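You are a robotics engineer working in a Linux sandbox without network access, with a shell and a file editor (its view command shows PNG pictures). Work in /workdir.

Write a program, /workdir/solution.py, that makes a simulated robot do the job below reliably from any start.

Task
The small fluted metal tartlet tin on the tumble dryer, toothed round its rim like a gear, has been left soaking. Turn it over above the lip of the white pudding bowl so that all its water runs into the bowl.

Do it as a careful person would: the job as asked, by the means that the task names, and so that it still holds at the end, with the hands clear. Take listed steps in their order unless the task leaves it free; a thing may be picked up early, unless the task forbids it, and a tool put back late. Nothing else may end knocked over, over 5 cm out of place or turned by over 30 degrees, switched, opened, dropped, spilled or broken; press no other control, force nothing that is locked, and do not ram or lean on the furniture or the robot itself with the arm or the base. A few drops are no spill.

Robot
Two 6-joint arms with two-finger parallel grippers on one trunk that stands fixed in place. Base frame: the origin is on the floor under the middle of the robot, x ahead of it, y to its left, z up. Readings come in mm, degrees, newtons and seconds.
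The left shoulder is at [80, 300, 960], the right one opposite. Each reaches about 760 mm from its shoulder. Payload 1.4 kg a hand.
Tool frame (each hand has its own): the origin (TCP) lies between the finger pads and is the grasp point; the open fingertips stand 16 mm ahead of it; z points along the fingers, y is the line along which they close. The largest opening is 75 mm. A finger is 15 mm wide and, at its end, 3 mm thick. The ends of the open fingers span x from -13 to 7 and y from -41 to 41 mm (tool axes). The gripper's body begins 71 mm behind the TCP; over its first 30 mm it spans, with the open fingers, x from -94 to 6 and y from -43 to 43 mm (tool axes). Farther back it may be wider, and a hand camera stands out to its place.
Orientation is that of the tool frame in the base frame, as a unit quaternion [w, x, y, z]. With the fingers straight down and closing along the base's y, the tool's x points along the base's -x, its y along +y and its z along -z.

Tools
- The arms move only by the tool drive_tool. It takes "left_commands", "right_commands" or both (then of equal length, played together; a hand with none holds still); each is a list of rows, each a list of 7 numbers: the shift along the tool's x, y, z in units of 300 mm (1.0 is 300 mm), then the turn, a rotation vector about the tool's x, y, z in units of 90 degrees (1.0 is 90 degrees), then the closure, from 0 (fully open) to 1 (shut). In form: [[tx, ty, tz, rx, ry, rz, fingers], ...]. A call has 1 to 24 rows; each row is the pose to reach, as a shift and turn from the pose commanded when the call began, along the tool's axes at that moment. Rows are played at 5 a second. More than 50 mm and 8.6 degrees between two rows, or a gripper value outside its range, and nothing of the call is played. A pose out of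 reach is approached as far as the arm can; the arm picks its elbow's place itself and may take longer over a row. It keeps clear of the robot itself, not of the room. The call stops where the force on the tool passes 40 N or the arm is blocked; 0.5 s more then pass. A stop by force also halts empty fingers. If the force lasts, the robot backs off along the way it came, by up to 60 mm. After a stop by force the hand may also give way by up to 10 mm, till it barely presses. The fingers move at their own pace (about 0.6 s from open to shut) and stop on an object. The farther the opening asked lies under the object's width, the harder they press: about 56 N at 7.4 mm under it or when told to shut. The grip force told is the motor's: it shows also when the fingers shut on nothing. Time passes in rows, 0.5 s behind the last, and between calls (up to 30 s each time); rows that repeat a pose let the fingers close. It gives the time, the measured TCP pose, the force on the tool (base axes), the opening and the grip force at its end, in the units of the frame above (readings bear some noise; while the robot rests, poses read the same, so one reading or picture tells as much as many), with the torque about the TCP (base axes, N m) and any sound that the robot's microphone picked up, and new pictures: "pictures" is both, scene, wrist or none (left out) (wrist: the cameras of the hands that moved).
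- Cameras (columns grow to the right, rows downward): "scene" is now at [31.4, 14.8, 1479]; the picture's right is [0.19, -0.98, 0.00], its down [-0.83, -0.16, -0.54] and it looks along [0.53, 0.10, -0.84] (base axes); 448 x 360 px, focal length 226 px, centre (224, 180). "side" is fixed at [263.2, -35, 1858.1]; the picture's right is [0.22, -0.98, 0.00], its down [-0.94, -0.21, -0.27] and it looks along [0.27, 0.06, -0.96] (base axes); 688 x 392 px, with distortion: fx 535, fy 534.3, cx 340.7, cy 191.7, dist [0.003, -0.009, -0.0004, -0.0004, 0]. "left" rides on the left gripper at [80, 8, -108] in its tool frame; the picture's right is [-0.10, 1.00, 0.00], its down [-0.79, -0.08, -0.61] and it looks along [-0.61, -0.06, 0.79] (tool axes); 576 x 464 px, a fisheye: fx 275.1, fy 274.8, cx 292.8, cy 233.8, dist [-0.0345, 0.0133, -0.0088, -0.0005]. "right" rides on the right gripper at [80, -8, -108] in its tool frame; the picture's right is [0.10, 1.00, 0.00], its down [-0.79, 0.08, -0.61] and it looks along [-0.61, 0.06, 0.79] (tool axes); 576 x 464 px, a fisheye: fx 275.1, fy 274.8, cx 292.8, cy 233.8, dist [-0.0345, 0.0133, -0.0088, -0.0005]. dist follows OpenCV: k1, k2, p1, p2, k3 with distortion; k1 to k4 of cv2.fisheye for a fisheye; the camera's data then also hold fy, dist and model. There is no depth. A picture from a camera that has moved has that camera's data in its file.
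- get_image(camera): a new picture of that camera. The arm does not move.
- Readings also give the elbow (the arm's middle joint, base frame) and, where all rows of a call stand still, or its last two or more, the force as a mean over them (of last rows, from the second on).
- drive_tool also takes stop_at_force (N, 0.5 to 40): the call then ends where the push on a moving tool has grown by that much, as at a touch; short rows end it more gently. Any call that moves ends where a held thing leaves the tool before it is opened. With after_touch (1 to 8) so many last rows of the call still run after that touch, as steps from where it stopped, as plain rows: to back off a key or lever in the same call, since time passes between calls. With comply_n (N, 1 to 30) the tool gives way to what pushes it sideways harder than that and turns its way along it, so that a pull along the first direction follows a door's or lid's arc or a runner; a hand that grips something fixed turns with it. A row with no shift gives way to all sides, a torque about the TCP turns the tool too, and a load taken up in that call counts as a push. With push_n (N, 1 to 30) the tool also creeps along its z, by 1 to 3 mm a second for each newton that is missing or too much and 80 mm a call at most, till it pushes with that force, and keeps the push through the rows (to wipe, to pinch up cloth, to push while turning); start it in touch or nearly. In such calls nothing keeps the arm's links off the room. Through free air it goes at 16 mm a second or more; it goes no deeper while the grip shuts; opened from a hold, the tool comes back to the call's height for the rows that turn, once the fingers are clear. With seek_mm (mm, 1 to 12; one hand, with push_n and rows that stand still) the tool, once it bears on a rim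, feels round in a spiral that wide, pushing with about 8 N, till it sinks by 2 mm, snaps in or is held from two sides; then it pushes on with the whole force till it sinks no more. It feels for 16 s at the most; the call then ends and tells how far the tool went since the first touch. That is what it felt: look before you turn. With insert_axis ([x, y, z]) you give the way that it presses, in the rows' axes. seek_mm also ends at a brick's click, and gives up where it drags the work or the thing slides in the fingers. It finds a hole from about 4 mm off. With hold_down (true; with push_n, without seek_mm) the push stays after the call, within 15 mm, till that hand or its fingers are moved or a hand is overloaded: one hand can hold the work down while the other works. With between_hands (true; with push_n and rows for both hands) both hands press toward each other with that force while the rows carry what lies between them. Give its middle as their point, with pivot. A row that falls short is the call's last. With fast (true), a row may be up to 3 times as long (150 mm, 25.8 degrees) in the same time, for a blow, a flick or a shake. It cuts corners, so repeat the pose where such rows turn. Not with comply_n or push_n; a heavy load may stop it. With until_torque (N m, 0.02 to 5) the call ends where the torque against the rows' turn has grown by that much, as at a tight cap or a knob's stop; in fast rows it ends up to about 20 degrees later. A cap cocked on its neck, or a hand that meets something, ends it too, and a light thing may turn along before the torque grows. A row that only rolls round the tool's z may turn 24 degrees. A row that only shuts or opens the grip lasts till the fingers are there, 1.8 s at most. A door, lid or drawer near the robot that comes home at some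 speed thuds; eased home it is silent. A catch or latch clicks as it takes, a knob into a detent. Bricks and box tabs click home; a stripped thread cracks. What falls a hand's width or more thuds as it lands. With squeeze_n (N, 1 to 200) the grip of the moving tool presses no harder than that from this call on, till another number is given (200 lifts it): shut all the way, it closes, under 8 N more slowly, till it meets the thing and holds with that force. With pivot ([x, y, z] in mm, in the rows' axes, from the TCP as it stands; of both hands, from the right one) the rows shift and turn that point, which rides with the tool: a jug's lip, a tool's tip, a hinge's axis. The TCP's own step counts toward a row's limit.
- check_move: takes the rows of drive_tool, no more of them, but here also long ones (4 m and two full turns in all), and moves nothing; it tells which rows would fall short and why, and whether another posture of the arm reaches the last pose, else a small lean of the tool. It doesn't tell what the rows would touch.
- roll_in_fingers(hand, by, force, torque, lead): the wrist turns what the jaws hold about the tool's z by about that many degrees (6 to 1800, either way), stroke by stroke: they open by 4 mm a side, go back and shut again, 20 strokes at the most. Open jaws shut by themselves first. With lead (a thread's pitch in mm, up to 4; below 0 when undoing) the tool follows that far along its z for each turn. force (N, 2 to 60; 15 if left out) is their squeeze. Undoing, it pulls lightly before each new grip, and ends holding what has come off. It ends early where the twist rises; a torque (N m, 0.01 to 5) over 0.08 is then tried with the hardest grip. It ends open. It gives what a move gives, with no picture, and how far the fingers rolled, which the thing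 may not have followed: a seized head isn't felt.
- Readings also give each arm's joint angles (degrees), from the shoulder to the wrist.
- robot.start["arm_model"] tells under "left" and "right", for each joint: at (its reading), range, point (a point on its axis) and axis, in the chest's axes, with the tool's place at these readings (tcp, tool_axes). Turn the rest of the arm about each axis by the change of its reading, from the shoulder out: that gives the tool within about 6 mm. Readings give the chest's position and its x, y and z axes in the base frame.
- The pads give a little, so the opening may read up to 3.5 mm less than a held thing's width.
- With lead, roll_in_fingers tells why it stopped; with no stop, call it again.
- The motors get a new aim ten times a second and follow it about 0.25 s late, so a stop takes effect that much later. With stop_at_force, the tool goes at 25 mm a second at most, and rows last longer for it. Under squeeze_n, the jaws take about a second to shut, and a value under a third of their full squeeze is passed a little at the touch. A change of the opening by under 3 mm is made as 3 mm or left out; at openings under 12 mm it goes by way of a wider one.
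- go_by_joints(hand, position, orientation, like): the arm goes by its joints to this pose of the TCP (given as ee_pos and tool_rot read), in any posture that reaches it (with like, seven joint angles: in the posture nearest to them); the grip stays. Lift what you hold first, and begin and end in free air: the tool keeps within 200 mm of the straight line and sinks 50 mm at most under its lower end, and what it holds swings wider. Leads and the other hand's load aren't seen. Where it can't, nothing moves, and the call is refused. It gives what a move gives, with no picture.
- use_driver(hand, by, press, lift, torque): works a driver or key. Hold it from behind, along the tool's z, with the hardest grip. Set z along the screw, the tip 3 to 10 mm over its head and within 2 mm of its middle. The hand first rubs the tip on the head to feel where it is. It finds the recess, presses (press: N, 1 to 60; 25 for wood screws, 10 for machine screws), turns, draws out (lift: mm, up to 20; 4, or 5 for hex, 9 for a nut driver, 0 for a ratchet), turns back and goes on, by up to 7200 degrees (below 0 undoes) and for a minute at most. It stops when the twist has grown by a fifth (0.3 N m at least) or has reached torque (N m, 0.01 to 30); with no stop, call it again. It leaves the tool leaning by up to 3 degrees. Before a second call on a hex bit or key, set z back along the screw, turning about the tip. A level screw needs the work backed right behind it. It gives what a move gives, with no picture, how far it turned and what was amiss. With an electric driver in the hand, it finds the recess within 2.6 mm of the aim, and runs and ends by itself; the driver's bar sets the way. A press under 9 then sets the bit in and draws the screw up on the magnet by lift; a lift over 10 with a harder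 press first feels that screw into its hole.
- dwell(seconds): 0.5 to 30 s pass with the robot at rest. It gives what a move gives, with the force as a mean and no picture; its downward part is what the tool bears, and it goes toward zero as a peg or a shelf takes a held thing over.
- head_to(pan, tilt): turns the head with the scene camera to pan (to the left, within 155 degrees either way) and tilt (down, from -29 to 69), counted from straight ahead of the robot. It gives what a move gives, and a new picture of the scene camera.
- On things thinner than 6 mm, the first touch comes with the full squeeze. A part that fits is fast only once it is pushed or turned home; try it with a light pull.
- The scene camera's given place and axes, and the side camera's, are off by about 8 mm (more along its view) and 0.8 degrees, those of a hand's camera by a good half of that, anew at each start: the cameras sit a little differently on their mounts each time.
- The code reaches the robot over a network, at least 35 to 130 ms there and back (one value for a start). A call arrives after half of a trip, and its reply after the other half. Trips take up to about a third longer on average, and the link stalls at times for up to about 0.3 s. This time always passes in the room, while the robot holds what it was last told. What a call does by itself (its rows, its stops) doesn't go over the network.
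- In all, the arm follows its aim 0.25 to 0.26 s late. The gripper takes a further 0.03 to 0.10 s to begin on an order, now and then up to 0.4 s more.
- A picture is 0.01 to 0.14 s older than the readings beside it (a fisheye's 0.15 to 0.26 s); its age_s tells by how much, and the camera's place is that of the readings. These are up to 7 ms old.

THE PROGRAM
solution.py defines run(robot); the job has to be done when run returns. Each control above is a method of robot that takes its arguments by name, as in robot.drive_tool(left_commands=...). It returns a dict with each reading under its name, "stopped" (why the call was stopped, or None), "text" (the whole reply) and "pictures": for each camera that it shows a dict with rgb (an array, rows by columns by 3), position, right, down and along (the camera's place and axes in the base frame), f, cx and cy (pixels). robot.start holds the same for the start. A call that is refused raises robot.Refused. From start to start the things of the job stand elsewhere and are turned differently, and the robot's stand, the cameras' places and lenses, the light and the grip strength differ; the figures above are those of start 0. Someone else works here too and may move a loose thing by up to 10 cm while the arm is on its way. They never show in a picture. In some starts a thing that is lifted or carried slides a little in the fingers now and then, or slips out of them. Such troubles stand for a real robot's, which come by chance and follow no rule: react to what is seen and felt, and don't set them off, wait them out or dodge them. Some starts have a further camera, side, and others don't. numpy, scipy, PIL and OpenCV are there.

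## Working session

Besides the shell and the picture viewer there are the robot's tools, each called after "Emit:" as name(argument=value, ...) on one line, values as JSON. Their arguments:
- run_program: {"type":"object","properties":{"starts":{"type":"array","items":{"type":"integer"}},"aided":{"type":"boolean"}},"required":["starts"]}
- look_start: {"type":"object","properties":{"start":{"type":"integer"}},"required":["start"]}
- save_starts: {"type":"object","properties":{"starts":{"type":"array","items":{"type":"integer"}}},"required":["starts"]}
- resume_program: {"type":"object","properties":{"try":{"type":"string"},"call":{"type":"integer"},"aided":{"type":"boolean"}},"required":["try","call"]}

Start 0 reads:
time: 0.0
left_ee_pos: [396.8, 300.8, 884.6]
left_tool_rot: [0.0, 0.003, 1.0, 0.003]
left_force: [-1.1, 0.7, 0.1]
left_moment: [0.0, 0.01, -0.01]
left_finger_gap: 75.0
left_grasp_force: 0.1
left_joint angles: [0.1, 26.8, 0.0, 93.3, 60.0, 90.3, -0.2]
left_elbow: [198.8, 300.0, 1195.8]
right_ee_pos: [396.8, -299.0, 883.9]
right_tool_rot: [-0.001, -0.003, 1.0, 0.004]
right_force: [-0.3, 0.2, 0.5]
right_moment: [0.0, 0.0, -0.03]
right_finger_gap: 75.0
right_grasp_force: 0.1
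right_joint angles: [0.0, 26.8, 0.0, 93.3, 59.9, 89.6, -0.3]
right_elbow: [199.2, -299.9, 1196.1]
chest position: [0.1, -0.1, 959.8]
chest axes: [[1.0, 0.0, 0.0], [0.0, 1.0, 0.0], [0.0, 0.0, 1.0]]
head pan, tilt: [10.8, 57.2]
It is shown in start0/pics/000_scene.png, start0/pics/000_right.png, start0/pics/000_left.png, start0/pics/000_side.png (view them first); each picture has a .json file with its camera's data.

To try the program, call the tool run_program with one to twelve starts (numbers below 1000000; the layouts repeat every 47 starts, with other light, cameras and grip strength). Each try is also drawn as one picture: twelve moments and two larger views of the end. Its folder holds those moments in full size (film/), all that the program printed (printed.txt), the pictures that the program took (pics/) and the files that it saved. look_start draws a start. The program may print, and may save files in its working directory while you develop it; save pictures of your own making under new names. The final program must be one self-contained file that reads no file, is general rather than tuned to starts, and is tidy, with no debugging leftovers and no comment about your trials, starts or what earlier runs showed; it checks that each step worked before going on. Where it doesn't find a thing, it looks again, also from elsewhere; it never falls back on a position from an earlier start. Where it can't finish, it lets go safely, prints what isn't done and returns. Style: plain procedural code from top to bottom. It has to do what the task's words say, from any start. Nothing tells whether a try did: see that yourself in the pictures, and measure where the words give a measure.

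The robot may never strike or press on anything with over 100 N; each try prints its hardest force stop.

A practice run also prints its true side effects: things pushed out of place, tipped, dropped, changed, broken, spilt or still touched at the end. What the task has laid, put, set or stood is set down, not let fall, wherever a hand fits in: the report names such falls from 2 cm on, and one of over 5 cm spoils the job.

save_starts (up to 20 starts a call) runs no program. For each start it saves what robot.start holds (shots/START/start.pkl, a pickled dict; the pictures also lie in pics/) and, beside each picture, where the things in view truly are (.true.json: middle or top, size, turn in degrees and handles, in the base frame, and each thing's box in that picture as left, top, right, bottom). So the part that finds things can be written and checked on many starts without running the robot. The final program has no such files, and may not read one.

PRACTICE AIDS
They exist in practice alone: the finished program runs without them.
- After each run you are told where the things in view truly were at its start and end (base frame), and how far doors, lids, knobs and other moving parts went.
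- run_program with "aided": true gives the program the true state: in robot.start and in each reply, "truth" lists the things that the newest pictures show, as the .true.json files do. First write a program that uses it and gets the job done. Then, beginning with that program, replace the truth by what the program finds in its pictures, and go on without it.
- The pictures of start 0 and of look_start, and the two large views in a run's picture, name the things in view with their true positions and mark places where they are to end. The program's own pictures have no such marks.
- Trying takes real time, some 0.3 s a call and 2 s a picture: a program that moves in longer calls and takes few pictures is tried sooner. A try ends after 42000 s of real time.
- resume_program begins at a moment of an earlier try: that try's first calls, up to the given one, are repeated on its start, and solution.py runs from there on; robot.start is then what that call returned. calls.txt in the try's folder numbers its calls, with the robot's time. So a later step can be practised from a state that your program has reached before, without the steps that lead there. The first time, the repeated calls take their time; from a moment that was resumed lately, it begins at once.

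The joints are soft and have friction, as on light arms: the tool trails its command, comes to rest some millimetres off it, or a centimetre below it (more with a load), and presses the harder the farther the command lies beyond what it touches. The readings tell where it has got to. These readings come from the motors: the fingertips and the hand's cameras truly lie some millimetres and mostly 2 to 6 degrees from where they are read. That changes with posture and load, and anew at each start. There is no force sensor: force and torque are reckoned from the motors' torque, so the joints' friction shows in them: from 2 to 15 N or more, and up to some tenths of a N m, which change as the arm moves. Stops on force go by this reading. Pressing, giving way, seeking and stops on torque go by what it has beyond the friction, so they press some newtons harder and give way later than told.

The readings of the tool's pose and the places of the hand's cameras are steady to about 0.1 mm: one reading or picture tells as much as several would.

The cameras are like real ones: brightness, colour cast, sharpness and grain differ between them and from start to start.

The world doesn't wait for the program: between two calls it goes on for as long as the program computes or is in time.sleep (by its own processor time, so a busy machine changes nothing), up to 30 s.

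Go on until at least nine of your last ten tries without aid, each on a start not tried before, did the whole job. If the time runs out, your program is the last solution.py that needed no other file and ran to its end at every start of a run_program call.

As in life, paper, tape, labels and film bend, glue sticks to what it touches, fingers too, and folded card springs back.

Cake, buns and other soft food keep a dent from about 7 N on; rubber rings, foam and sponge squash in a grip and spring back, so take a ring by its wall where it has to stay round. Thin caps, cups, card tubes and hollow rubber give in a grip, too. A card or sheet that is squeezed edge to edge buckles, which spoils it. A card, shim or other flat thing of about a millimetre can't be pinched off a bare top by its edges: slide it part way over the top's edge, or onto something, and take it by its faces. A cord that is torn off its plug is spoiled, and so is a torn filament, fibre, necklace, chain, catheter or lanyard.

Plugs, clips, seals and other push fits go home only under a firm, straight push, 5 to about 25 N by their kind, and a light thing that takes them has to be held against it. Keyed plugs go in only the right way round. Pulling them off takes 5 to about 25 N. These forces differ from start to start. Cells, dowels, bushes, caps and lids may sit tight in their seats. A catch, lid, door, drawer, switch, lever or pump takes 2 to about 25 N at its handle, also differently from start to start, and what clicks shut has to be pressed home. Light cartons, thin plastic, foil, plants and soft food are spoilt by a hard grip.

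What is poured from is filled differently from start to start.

```bash
cd /workdir; ls -laR . | head -60; for f in start0/pics/*.json; do echo $f; cat $f; echo; done; nproc; python3 -c "import cv2, numpy, scipy; print(cv2.__version__, numpy.__version__, scipy.__version__)"
```

```text
.:
total 16
drwxr-xr-x  4 agent agent 4096 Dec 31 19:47 .
drwxr-xr-x 22 root  root  4096 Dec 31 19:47 ..
drwxr-xr-x  2 agent agent 4096 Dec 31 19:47 pics
drwxr-xr-x  3 agent agent 4096 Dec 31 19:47 start0

./pics:
total 8
drwxr-xr-x 2 agent agent 4096 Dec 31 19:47 .
drwxr-xr-x 4 agent agent 4096 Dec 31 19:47 ..

./start0:
total 12
drwxr-xr-x 3 agent agent 4096 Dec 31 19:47 .
drwxr-xr-x 4 agent agent 4096 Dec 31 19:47 ..
drwxr-xr-x 2 agent agent 4096 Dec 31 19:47 pics

./start0/pics:
total 1356
drwxr-xr-x 2 agent agent   4096 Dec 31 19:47 .
drwxr-xr-x 3 agent agent   4096 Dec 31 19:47 ..
-rw-r--r-- 1 agent agent    274 Jan  1  1970 000_left.json
-rw-r--r-- 1 agent agent 332999 Jan  1  1970 000_left.png
-rw-r--r-- 1 agent agent    273 Jan  1  1970 000_right.json
-rw-r--r-- 1 agent agent 378988 Jan  1  1970 000_right.png
-rw-r--r-- 1 agent agent    194 Jan  1  1970 000_scene.json
-rw-r--r-- 1 agent agent 223638 Jan  1  1970 000_scene.png
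-rw-r--r-- 1 agent agent    274 Jan  1  1970 000_side.json
-rw-r--r-- 1 agent agent 421134 Jan  1  1970 000_side.png
start0/pics/000_left.json
{"position": [317.4, 308.8, 992.8], "right": [0.1023, 0.9947, 0.0062], "down": [0.7864, -0.0846, 0.6119], "along": [0.6092, -0.0578, -0.7909], "f": 275.1, "cx": 292.8, "cy": 233.8, "fy": 274.8, "dist": [-0.0345, 0.0133, -0.0088, -0.0005], "model": "fisheye", "age_s": 0.197}
start0/pics/000_right.json
{"position": [316.9, -307.8, 991.9], "right": [-0.1031, 0.9947, 0.007], "down": [0.7874, 0.0773, 0.6115], "along": [0.6077, 0.0686, -0.7911], "f": 275.1, "cx": 292.8, "cy": 233.8, "fy": 274.8, "dist": [-0.0345, 0.0133, -0.0088, -0.0005], "model": "fisheye", "age_s": 0.173}
start0/pics/000_scene.json
{"position": [31.4, 14.8, 1479.0], "right": [0.1879, -0.9822, 0.0], "down": [-0.8253, -0.1579, -0.5421], "along": [0.5325, 0.1019, -0.8403], "f": 226.4, "cx": 224.0, "cy": 180.0, "age_s": 0.124}
start0/pics/000_side.json
{"position": [263.2, -35.0, 1858.1], "right": [0.2181, -0.9759, 0.0], "down": [-0.9391, -0.2099, -0.2721], "along": [0.2655, 0.0593, -0.9623], "f": 535.0, "cx": 340.7, "cy": 191.7, "fy": 534.3, "dist": [0.003, -0.009, -0.0004, -0.0004, 0], "model": "radial", "age_s": 0.112}
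2
4.12.0 2.3.5 1.16.1
```

View /workdir/start0/pics/000_scene.png

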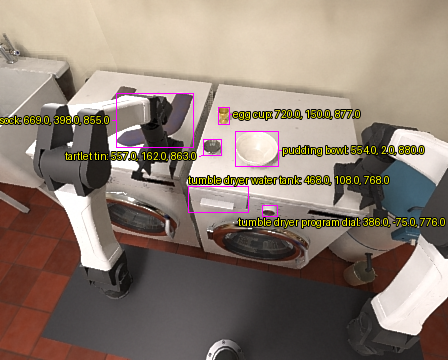

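View /workdir/start0/pics/000_side.png

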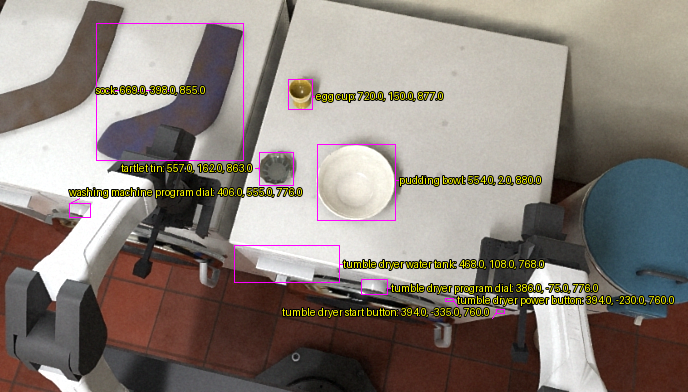

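View /workdir/start0/pics/000_left.png

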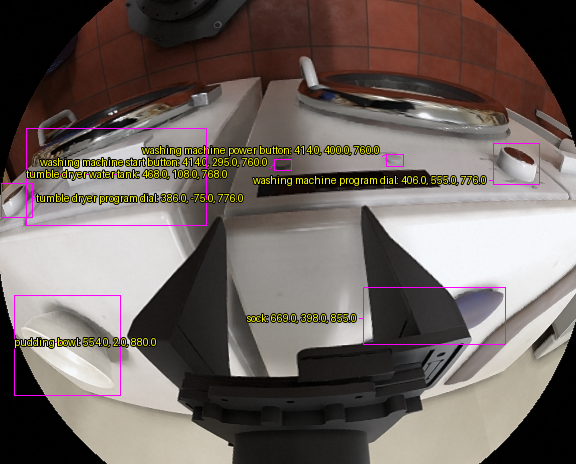

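View /workdir/start0/pics/000_right.png

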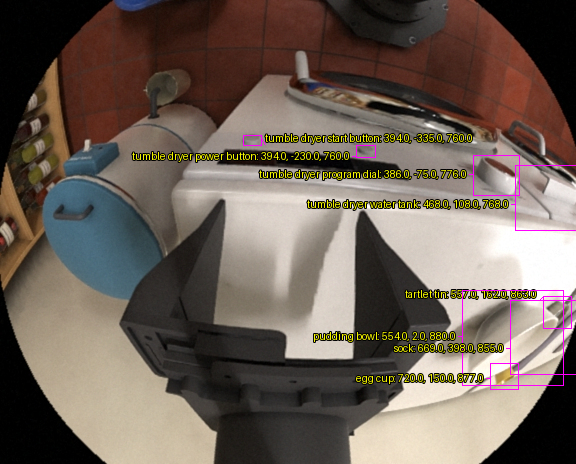

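Emit:
save_starts(starts=[0,1,2,3,4,5,6,7,8,9,10,11,12,13,14,15,16,17,18,19])

```text
shots/0: start.pkl, pics/000_scene.true.json, pics/000_right.true.json, pics/000_left.true.json, pics/000_side.true.json
shots/1: start.pkl, pics/000_scene.true.json, pics/000_right.true.json, pics/000_left.true.json, pics/000_side.true.json
shots/2: start.pkl, pics/000_scene.true.json, pics/000_right.true.json, pics/000_left.true.json, pics/000_side.true.json
shots/3: start.pkl, pics/000_scene.true.json, pics/000_right.true.json, pics/000_left.true.json, pics/000_side.true.json
shots/4: start.pkl, pics/000_scene.true.json, pics/000_right.true.json, pics/000_left.true.json, pics/000_side.true.json
shots/5: start.pkl, pics/000_scene.true.json, pics/000_right.true.json, pics/000_left.true.json, pics/000_side.true.json
shots/6: start.pkl, pics/000_scene.true.json, pics/000_right.true.json, pics/000_left.true.json, pics/000_side.true.json
shots/7: start.pkl, pics/000_scene.true.json, pics/000_right.true.json, pics/000_left.true.json, pics/000_side.true.json
shots/8: start.pkl, pics/000_scene.true.json, pics/000_right.true.json, pics/000_left.true.json, pics/000_side.true.json
shots/9: start.pkl, pics/000_scene.true.json, pics/000_right.true.json, pics/000_left.true.json, pics/000_side.true.json
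shots/10: start.pkl, pics/000_scene.true.json, pics/000_right.true.json, pics/000_left.true.json, pics/000_side.true.json
shots/11: start.pkl, pics/000_scene.true.json, pics/000_right.true.json, pics/000_left.true.json, pics/000_side.true.json
shots/12: start.pkl, pics/000_scene.true.json, pics/000_right.true.json, pics/000_left.true.json, pics/000_side.true.json
shots/13: start.pkl, pics/000_scene.true.json, pics/000_right.true.json, pics/000_left.true.json, pics/000_side.true.json
shots/14: start.pkl, pics/000_scene.true.json, pics/000_right.true.json, pics/000_left.true.json, pics/000_side.true.json
shots/15: start.pkl, pics/000_scene.true.json, pics/000_right.true.json, pics/000_left.true.json, pics/000_side.true.json
shots/16: start.pkl, pics/000_scene.true.json, pics/000_right.true.json, pics/000_left.true.json, pics/000_side.true.json
shots/17: start.pkl, pics/000_scene.true.json, pics/000_right.true.json, pics/000_left.true.json, pics/000_side.true.json
shots/18: start.pkl, pics/000_scene.true.json, pics/000_right.true.json, pics/000_left.true.json, pics/000_side.true.json
shots/19: start.pkl, pics/000_scene.true.json, pics/000_right.true.json, pics/000_left.true.json, pics/000_side.true.json
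```

```bash
cd /workdir; ls -R shots | head -40; ls pics | head
```

```text
shots:
0
1
10
11
12
13
14
15
16
17
18
19
2
3
4
5
6
7
8
9

shots/0:
pics
start.pkl

shots/0/pics:
000_left.json
000_left.png
000_left.true.json
000_right.json
000_right.png
000_right.true.json
000_scene.json
000_scene.png
000_scene.true.json
000_side.json
000_side.png
000_side.true.json
```

Emit:
save_starts(starts=[20,21,22,23,24,25,26,27,28,29,30,31,32,33,34,35,36,37,38,39])

```text
shots/20: start.pkl, pics/000_scene.true.json, pics/000_right.true.json, pics/000_left.true.json, pics/000_side.true.json
shots/21: start.pkl, pics/000_scene.true.json, pics/000_right.true.json, pics/000_left.true.json, pics/000_side.true.json
shots/22: start.pkl, pics/000_scene.true.json, pics/000_right.true.json, pics/000_left.true.json, pics/000_side.true.json
shots/23: start.pkl, pics/000_scene.true.json, pics/000_right.true.json, pics/000_left.true.json, pics/000_side.true.json
shots/24: start.pkl, pics/000_scene.true.json, pics/000_right.true.json, pics/000_left.true.json, pics/000_side.true.json
shots/25: start.pkl, pics/000_scene.true.json, pics/000_right.true.json, pics/000_left.true.json, pics/000_side.true.json
shots/26: start.pkl, pics/000_scene.true.json, pics/000_right.true.json, pics/000_left.true.json, pics/000_side.true.json
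shots/27: start.pkl, pics/000_scene.true.json, pics/000_right.true.json, pics/000_left.true.json, pics/000_side.true.json
shots/28: start.pkl, pics/000_scene.true.json, pics/000_right.true.json, pics/000_left.true.json, pics/000_side.true.json
shots/29: start.pkl, pics/000_scene.true.json, pics/000_right.true.json, pics/000_left.true.json, pics/000_side.true.json
shots/30: start.pkl, pics/000_scene.true.json, pics/000_right.true.json, pics/000_left.true.json, pics/000_side.true.json
shots/31: start.pkl, pics/000_scene.true.json, pics/000_right.true.json, pics/000_left.true.json, pics/000_side.true.json
shots/32: start.pkl, pics/000_scene.true.json, pics/000_right.true.json, pics/000_left.true.json, pics/000_side.true.json
shots/33: start.pkl, pics/000_scene.true.json, pics/000_right.true.json, pics/000_left.true.json, pics/000_side.true.json
shots/34: start.pkl, pics/000_scene.true.json, pics/000_right.true.json, pics/000_left.true.json, pics/000_side.true.json
shots/35: start.pkl, pics/000_scene.true.json, pics/000_right.true.json, pics/000_left.true.json, pics/000_side.true.json
shots/36: start.pkl, pics/000_scene.true.json, pics/000_right.true.json, pics/000_left.true.json, pics/000_side.true.json
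shots/37: start.pkl, pics/000_scene.true.json, pics/000_right.true.json, pics/000_left.true.json, pics/000_side.true.json
shots/38: start.pkl, pics/000_scene.true.json, pics/000_right.true.json, pics/000_left.true.json, pics/000_side.true.json
shots/39: start.pkl, pics/000_scene.true.json, pics/000_right.true.json, pics/000_left.true.json, pics/000_side.true.json
```

Emit:
save_starts(starts=[40,41,42,43,44,45,46,47,48,49,50,51,52,53,54,55,56,57,58,59])

```text
shots/40: start.pkl, pics/000_scene.true.json, pics/000_right.true.json, pics/000_left.true.json, pics/000_side.true.json
shots/41: start.pkl, pics/000_scene.true.json, pics/000_right.true.json, pics/000_left.true.json, pics/000_side.true.json
shots/42: start.pkl, pics/000_scene.true.json, pics/000_right.true.json, pics/000_left.true.json, pics/000_side.true.json
shots/43: start.pkl, pics/000_scene.true.json, pics/000_right.true.json, pics/000_left.true.json, pics/000_side.true.json
shots/44: start.pkl, pics/000_scene.true.json, pics/000_right.true.json, pics/000_left.true.json, pics/000_side.true.json
shots/45: start.pkl, pics/000_scene.true.json, pics/000_right.true.json, pics/000_left.true.json, pics/000_side.true.json
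shots/46: start.pkl, pics/000_scene.true.json, pics/000_right.true.json, pics/000_left.true.json, pics/000_side.true.json
shots/47: start.pkl, pics/000_scene.true.json, pics/000_right.true.json, pics/000_left.true.json, pics/000_side.true.json
shots/48: start.pkl, pics/000_scene.true.json, pics/000_right.true.json, pics/000_left.true.json, pics/000_side.true.json
shots/49: start.pkl, pics/000_scene.true.json, pics/000_right.true.json, pics/000_left.true.json, pics/000_side.true.json
shots/50: start.pkl, pics/000_scene.true.json, pics/000_right.true.json, pics/000_left.true.json, pics/000_side.true.json
shots/51: start.pkl, pics/000_scene.true.json, pics/000_right.true.json, pics/000_left.true.json, pics/000_side.true.json
shots/52: start.pkl, pics/000_scene.true.json, pics/000_right.true.json, pics/000_left.true.json, pics/000_side.true.json
shots/53: start.pkl, pics/000_scene.true.json, pics/000_right.true.json, pics/000_left.true.json, pics/000_side.true.json
shots/54: start.pkl, pics/000_scene.true.json, pics/000_right.true.json, pics/000_left.true.json, pics/000_side.true.json
shots/55: start.pkl, pics/000_scene.true.json, pics/000_right.true.json, pics/000_left.true.json, pics/000_side.true.json
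shots/56: start.pkl, pics/000_scene.true.json, pics/000_right.true.json, pics/000_left.true.json, pics/000_side.true.json
shots/57: start.pkl, pics/000_scene.true.json, pics/000_right.true.json, pics/000_left.true.json, pics/000_side.true.json
shots/58: start.pkl, pics/000_scene.true.json, pics/000_right.true.json, pics/000_left.true.json, pics/000_side.true.json
shots/59: start.pkl, pics/000_scene.true.json, pics/000_right.true.json, pics/000_left.true.json, pics/000_side.true.json
```

```bash
cd /workdir; cat shots/0/pics/000_scene.true.json; echo; python3 -c "
import pickle
s=pickle.load(open('shots/0/start.pkl','rb'))
for k,v in s.items():
    if k=='pictures':
        for c,p in v.items(): print(c,{a:(b.shape if a=='rgb' else b) for a,b in p.items()})
    else: print(k,repr(v))
"
```

```text
{"time_s": 0.0, "things": [{"name": "tartlet tin", "centre": [557.0, 162.0, 863.0], "size": [66.0, 57.0, 25.0], "yaw": 11.0, "tilt": 0, "foot_top_z": [850.0, 875.0], "box": [203, 139, 221, 155]}, {"name": "pudding bowl", "centre": [554.0, 2.0, 880.0], "size": [148.0, 148.0, 59.0], "yaw": 164.0, "tilt": 0, "foot_top_z": [850.0, 909.0], "box": [235, 131, 278, 166]}, {"name": "washing machine start button", "centre": [414.0, 295.0, 760.0], "handles": [[412.0, 295.0, 760.0]], "moves": "slides", "axis": [1.0, 0.0, 0.0], "now": -0.0, "shut_open": [0.0, 2.0]}, {"name": "tumble dryer start button", "centre": [394.0, -335.0, 760.0], "handles": [[392.0, -335.0, 760.0]], "moves": "slides", "axis": [1.0, 0.0, 0.0], "now": -0.0, "shut_open": [0.0, 2.0]}, {"name": "tumble dryer power button", "centre": [394.0, -230.0, 760.0], "handles": [[392.0, -230.0, 760.0]], "moves": "slides", "axis": [1.0, 0.0, 0.0], "now": -0.0, "shut_open": [0.0, 2.0]}, {"name": "washing machine power button", "centre":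 [414.0, 400.0, 760.0], "handles": [[412.0, 400.0, 760.0]], "moves": "slides", "axis": [1.0, 0.0, 0.0], "now": -0.0, "shut_open": [0.0, 2.0]}, {"name": "tumble dryer water tank", "centre": [468.0, 108.0, 768.0], "handles": [[372.0, 110.0, 751.0]], "moves": "slides", "axis": [-1.0, 0.0, 0.0], "now": 0.0, "shut_open": [0.0, 200.0], "box": [188, 186, 248, 212]}, {"name": "tumble dryer program dial", "centre": [386.0, -75.0, 776.0], "handles": [[384.0, -75.0, 776.0]], "moves": "turns", "axis": [1.0, 0.0, 0.0], "pivot": [396.0, -75.0, 776.0], "now": -0.0, "shut_open": [0.0, 315.0], "box": [262, 205, 277, 216]}, {"name": "washing machine program dial", "centre": [406.0, 555.0, 776.0], "handles": [[404.0, 555.0, 776.0]], "moves": "turns", "axis": [1.0, 0.0, 0.0], "pivot": [416.0, 555.0, 776.0], "now": -0.0, "shut_open": [0.0, 315.0]}, {"name": "sock", "centre": [669.0, 398.0, 855.0], "corners": [[850.0, 313.0, 853.0], [849.0, 393.0, 855.0], [526.0, 527.0, 859.0], [515.0, 464.0, 855.0]], "top_z": 864.0, "own_corners": [[526.0, 527.0, 859.0], [603.0, 336.0, 852.0], [850.0, 313.0, 853.0], [849.0, 393.0, 855.0]], "lies_open": 1.0, "neck": [621.0, 418.0, 852.0], "box": [116, 93, 193, 147]}, {"name": "egg cup", "centre": [720.0, 150.0, 877.0], "size": [46.0, 40.0, 54.0], "yaw": -180.0, "tilt": 0, "foot_top_z": [850.0, 904.0], "box": [218, 107, 229, 124]}]}
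stopped None
text 'time: 0.0\nleft_ee_pos: [396.8, 300.8, 884.6]\nleft_tool_rot: [0.0, 0.003, 1.0, 0.003]\nleft_force: [-1.1, 0.7, 0.1]\nleft_moment: [0.0, 0.01, -0.01]\nleft_finger_gap: 75.0\nleft_grasp_force: 0.1\nleft_joint angles: [0.1, 26.8, 0.0, 93.3, 60.0, 90.3, -0.2]\nleft_elbow: [198.8, 300.0, 1195.8]\nright_ee_pos: [396.8, -299.0, 883.9]\nright_tool_rot: [-0.001, -0.003, 1.0, 0.004]\nright_force: [-0.3, 0.2, 0.5]\nright_moment: [0.0, 0.0, -0.03]\nright_finger_gap: 75.0\nright_grasp_force: 0.1\nright_joint angles: [0.0, 26.8, 0.0, 93.3, 59.9, 89.6, -0.3]\nright_elbow: [199.2, -299.9, 1196.1]\nchest position: [0.1, -0.1, 959.8]\nchest axes: [[1.0, 0.0, 0.0], [0.0, 1.0, 0.0], [0.0, 0.0, 1.0]]\nhead pan, tilt: [10.8, 57.2]'
time 0.0
left_ee_pos [396.8, 300.8, 884.6]
left_tool_rot [0.0, 0.003, 1.0, 0.003]
left_force [-1.1, 0.7, 0.1]
left_moment [0.0, 0.01, -0.01]
left_finger_gap 75.0
left_grasp_force 0.1
left_joint angles [0.1, 26.8, 0.0, 93.3, 60.0, 90.3, -0.2]
left_elbow [198.8, 300.0, 1195.8]
right_ee_pos [396.8, -299.0, 883.9]
right_tool_rot [-0.001, -0.003, 1.0, 0.004]
right_force [-0.3, 0.2, 0.5]
right_moment [0.0, 0.0, -0.03]
right_finger_gap 75.0
right_grasp_force 0.1
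right_joint angles [0.0, 26.8, 0.0, 93.3, 59.9, 89.6, -0.3]
right_elbow [199.2, -299.9, 1196.1]
chest position [0.1, -0.1, 959.8]
chest axes [[1.0, 0.0, 0.0], [0.0, 1.0, 0.0], [0.0, 0.0, 1.0]]
head pan, tilt [10.8, 57.2]
scene {'position': array([  31.4,   14.8, 1479. ]), 'right': array([ 0.1879, -0.9822,  0.    ]), 'down': array([-0.8253, -0.1579, -0.5421]), 'along': array([ 0.5325,  0.1019, -0.8403]), 'f': 226.4, 'cx': 224.0, 'cy': 180.0, 'age_s': 0.124, 'rgb': (360, 448, 3)}
right {'position': array([ 316.9, -307.8,  991.9]), 'right': array([-0.1031,  0.9947,  0.007 ]), 'down': array([0.7874, 0.0773, 0.6115]), 'along': array([ 0.6077,  0.0686, -0.7911]), 'f': 275.1, 'cx': 292.8, 'cy': 233.8, 'fy': 274.8, 'dist': array([-0.0345,  0.0133, -0.0088, -0.0005]), 'model': 'fisheye', 'age_s': 0.173, 'rgb': (464, 576, 3)}
left {'position': array([317.4, 308.8, 992.8]), 'right': array([0.1023, 0.9947, 0.0062]), 'down': array([ 0.7864, -0.0846,  0.6119]), 'along': array([ 0.6092, -0.0578, -0.7909]), 'f': 275.1, 'cx': 292.8, 'cy': 233.8, 'fy': 274.8, 'dist': array([-0.0345,  0.0133, -0.0088, -0.0005]), 'model': 'fisheye', 'age_s': 0.197, 'rgb': (464, 576, 3)}
side {'position': array([ 263.2,  -35. , 1858.1]), 'right': array([ 0.2181, -0.9759,  0.    ]), 'down': array([-0.9391, -0.2099, -0.2721]), 'along': array([ 0.2655,  0.0593, -0.9623]), 'f': 535.0, 'cx': 340.7, 'cy': 191.7, 'fy': 534.3, 'dist': array([ 0.003 , -0.009 , -0.0004, -0.0004,  0.    ]), 'model': 'radial', 'age_s': 0.112, 'rgb': (392, 688, 3)}
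arm_model {'left': {'at': [0.06, 26.77, 0.0, 93.28, 59.96, 90.32, -0.24], 'range': [[-148.0, 173.0], [-88.0, 118.0], [0.0, 0.0], [2.0, 175.0], [-88.0, 88.0], [2.0, 178.0], [-118.0, 118.0]], 'point': [[60.0, 300.0, -40.9], [80.0, 300.0, 0.0], [80.0, 300.0, 0.0], [198.9, 299.8, 235.7], [441.0, 299.6, 164.9], [480.5, 299.6, 90.9], [441.0, 299.8, 55.6]], 'axis': [[0.0, 0.0, -1.0], [0.001, 1.0, 0.0], [0.0, 0.0, 0.0], [0.001, 1.0, 0.0], [0.001, 1.0, 0.0], [1.0, -0.001, -0.0003], [0.0003, -0.0055, 1.0]], 'slides': [False, False, False, False, False, False, False], 'tcp': [396.9, 300.8, -75.4], 'tool_axes': [[-1.0, 0.0052, 0.0004], [0.0052, 1.0, 0.0055], [-0.0003, 0.0055, -1.0]]}, 'right': {'at': [0.01, 26.85, 0.0, 93.33, 59.93, 89.63, -0.3], 'range': [[-148.0, 173.0], [-88.0, 118.0], [0.0, 0.0], [2.0, 175.0], [-88.0, 88.0], [2.0, 178.0], [-118.0, 118.0]], 'point': [[60.0, -300.0, -40.9], [80.0, -300.0, 0.0], [80.0, -300.0, 0.0], [199.2, -300.0, 235.5], [441.2, -299.9, 164.3], [480.6, -300.0, 90.2], [441.0, -299.7, 55.0]], 'axis': [[0.0, 0.0, 1.0], [-0.0001, 1.0, 0.0], [0.0, 0.0, 0.0], [-0.0001, 1.0, 0.0], [-0.0001, 1.0, 0.0], [-1.0, -0.0001, 0.0018], [-0.0018, 0.0065, -1.0]], 'slides': [False, False, False, False, False, False, False], 'tcp': [396.8, -299.1, -76.0], 'tool_axes': [[-1.0, -0.0054, 0.0018], [-0.0054, 1.0, 0.0065], [-0.0018, 0.0065, -1.0]]}}
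```

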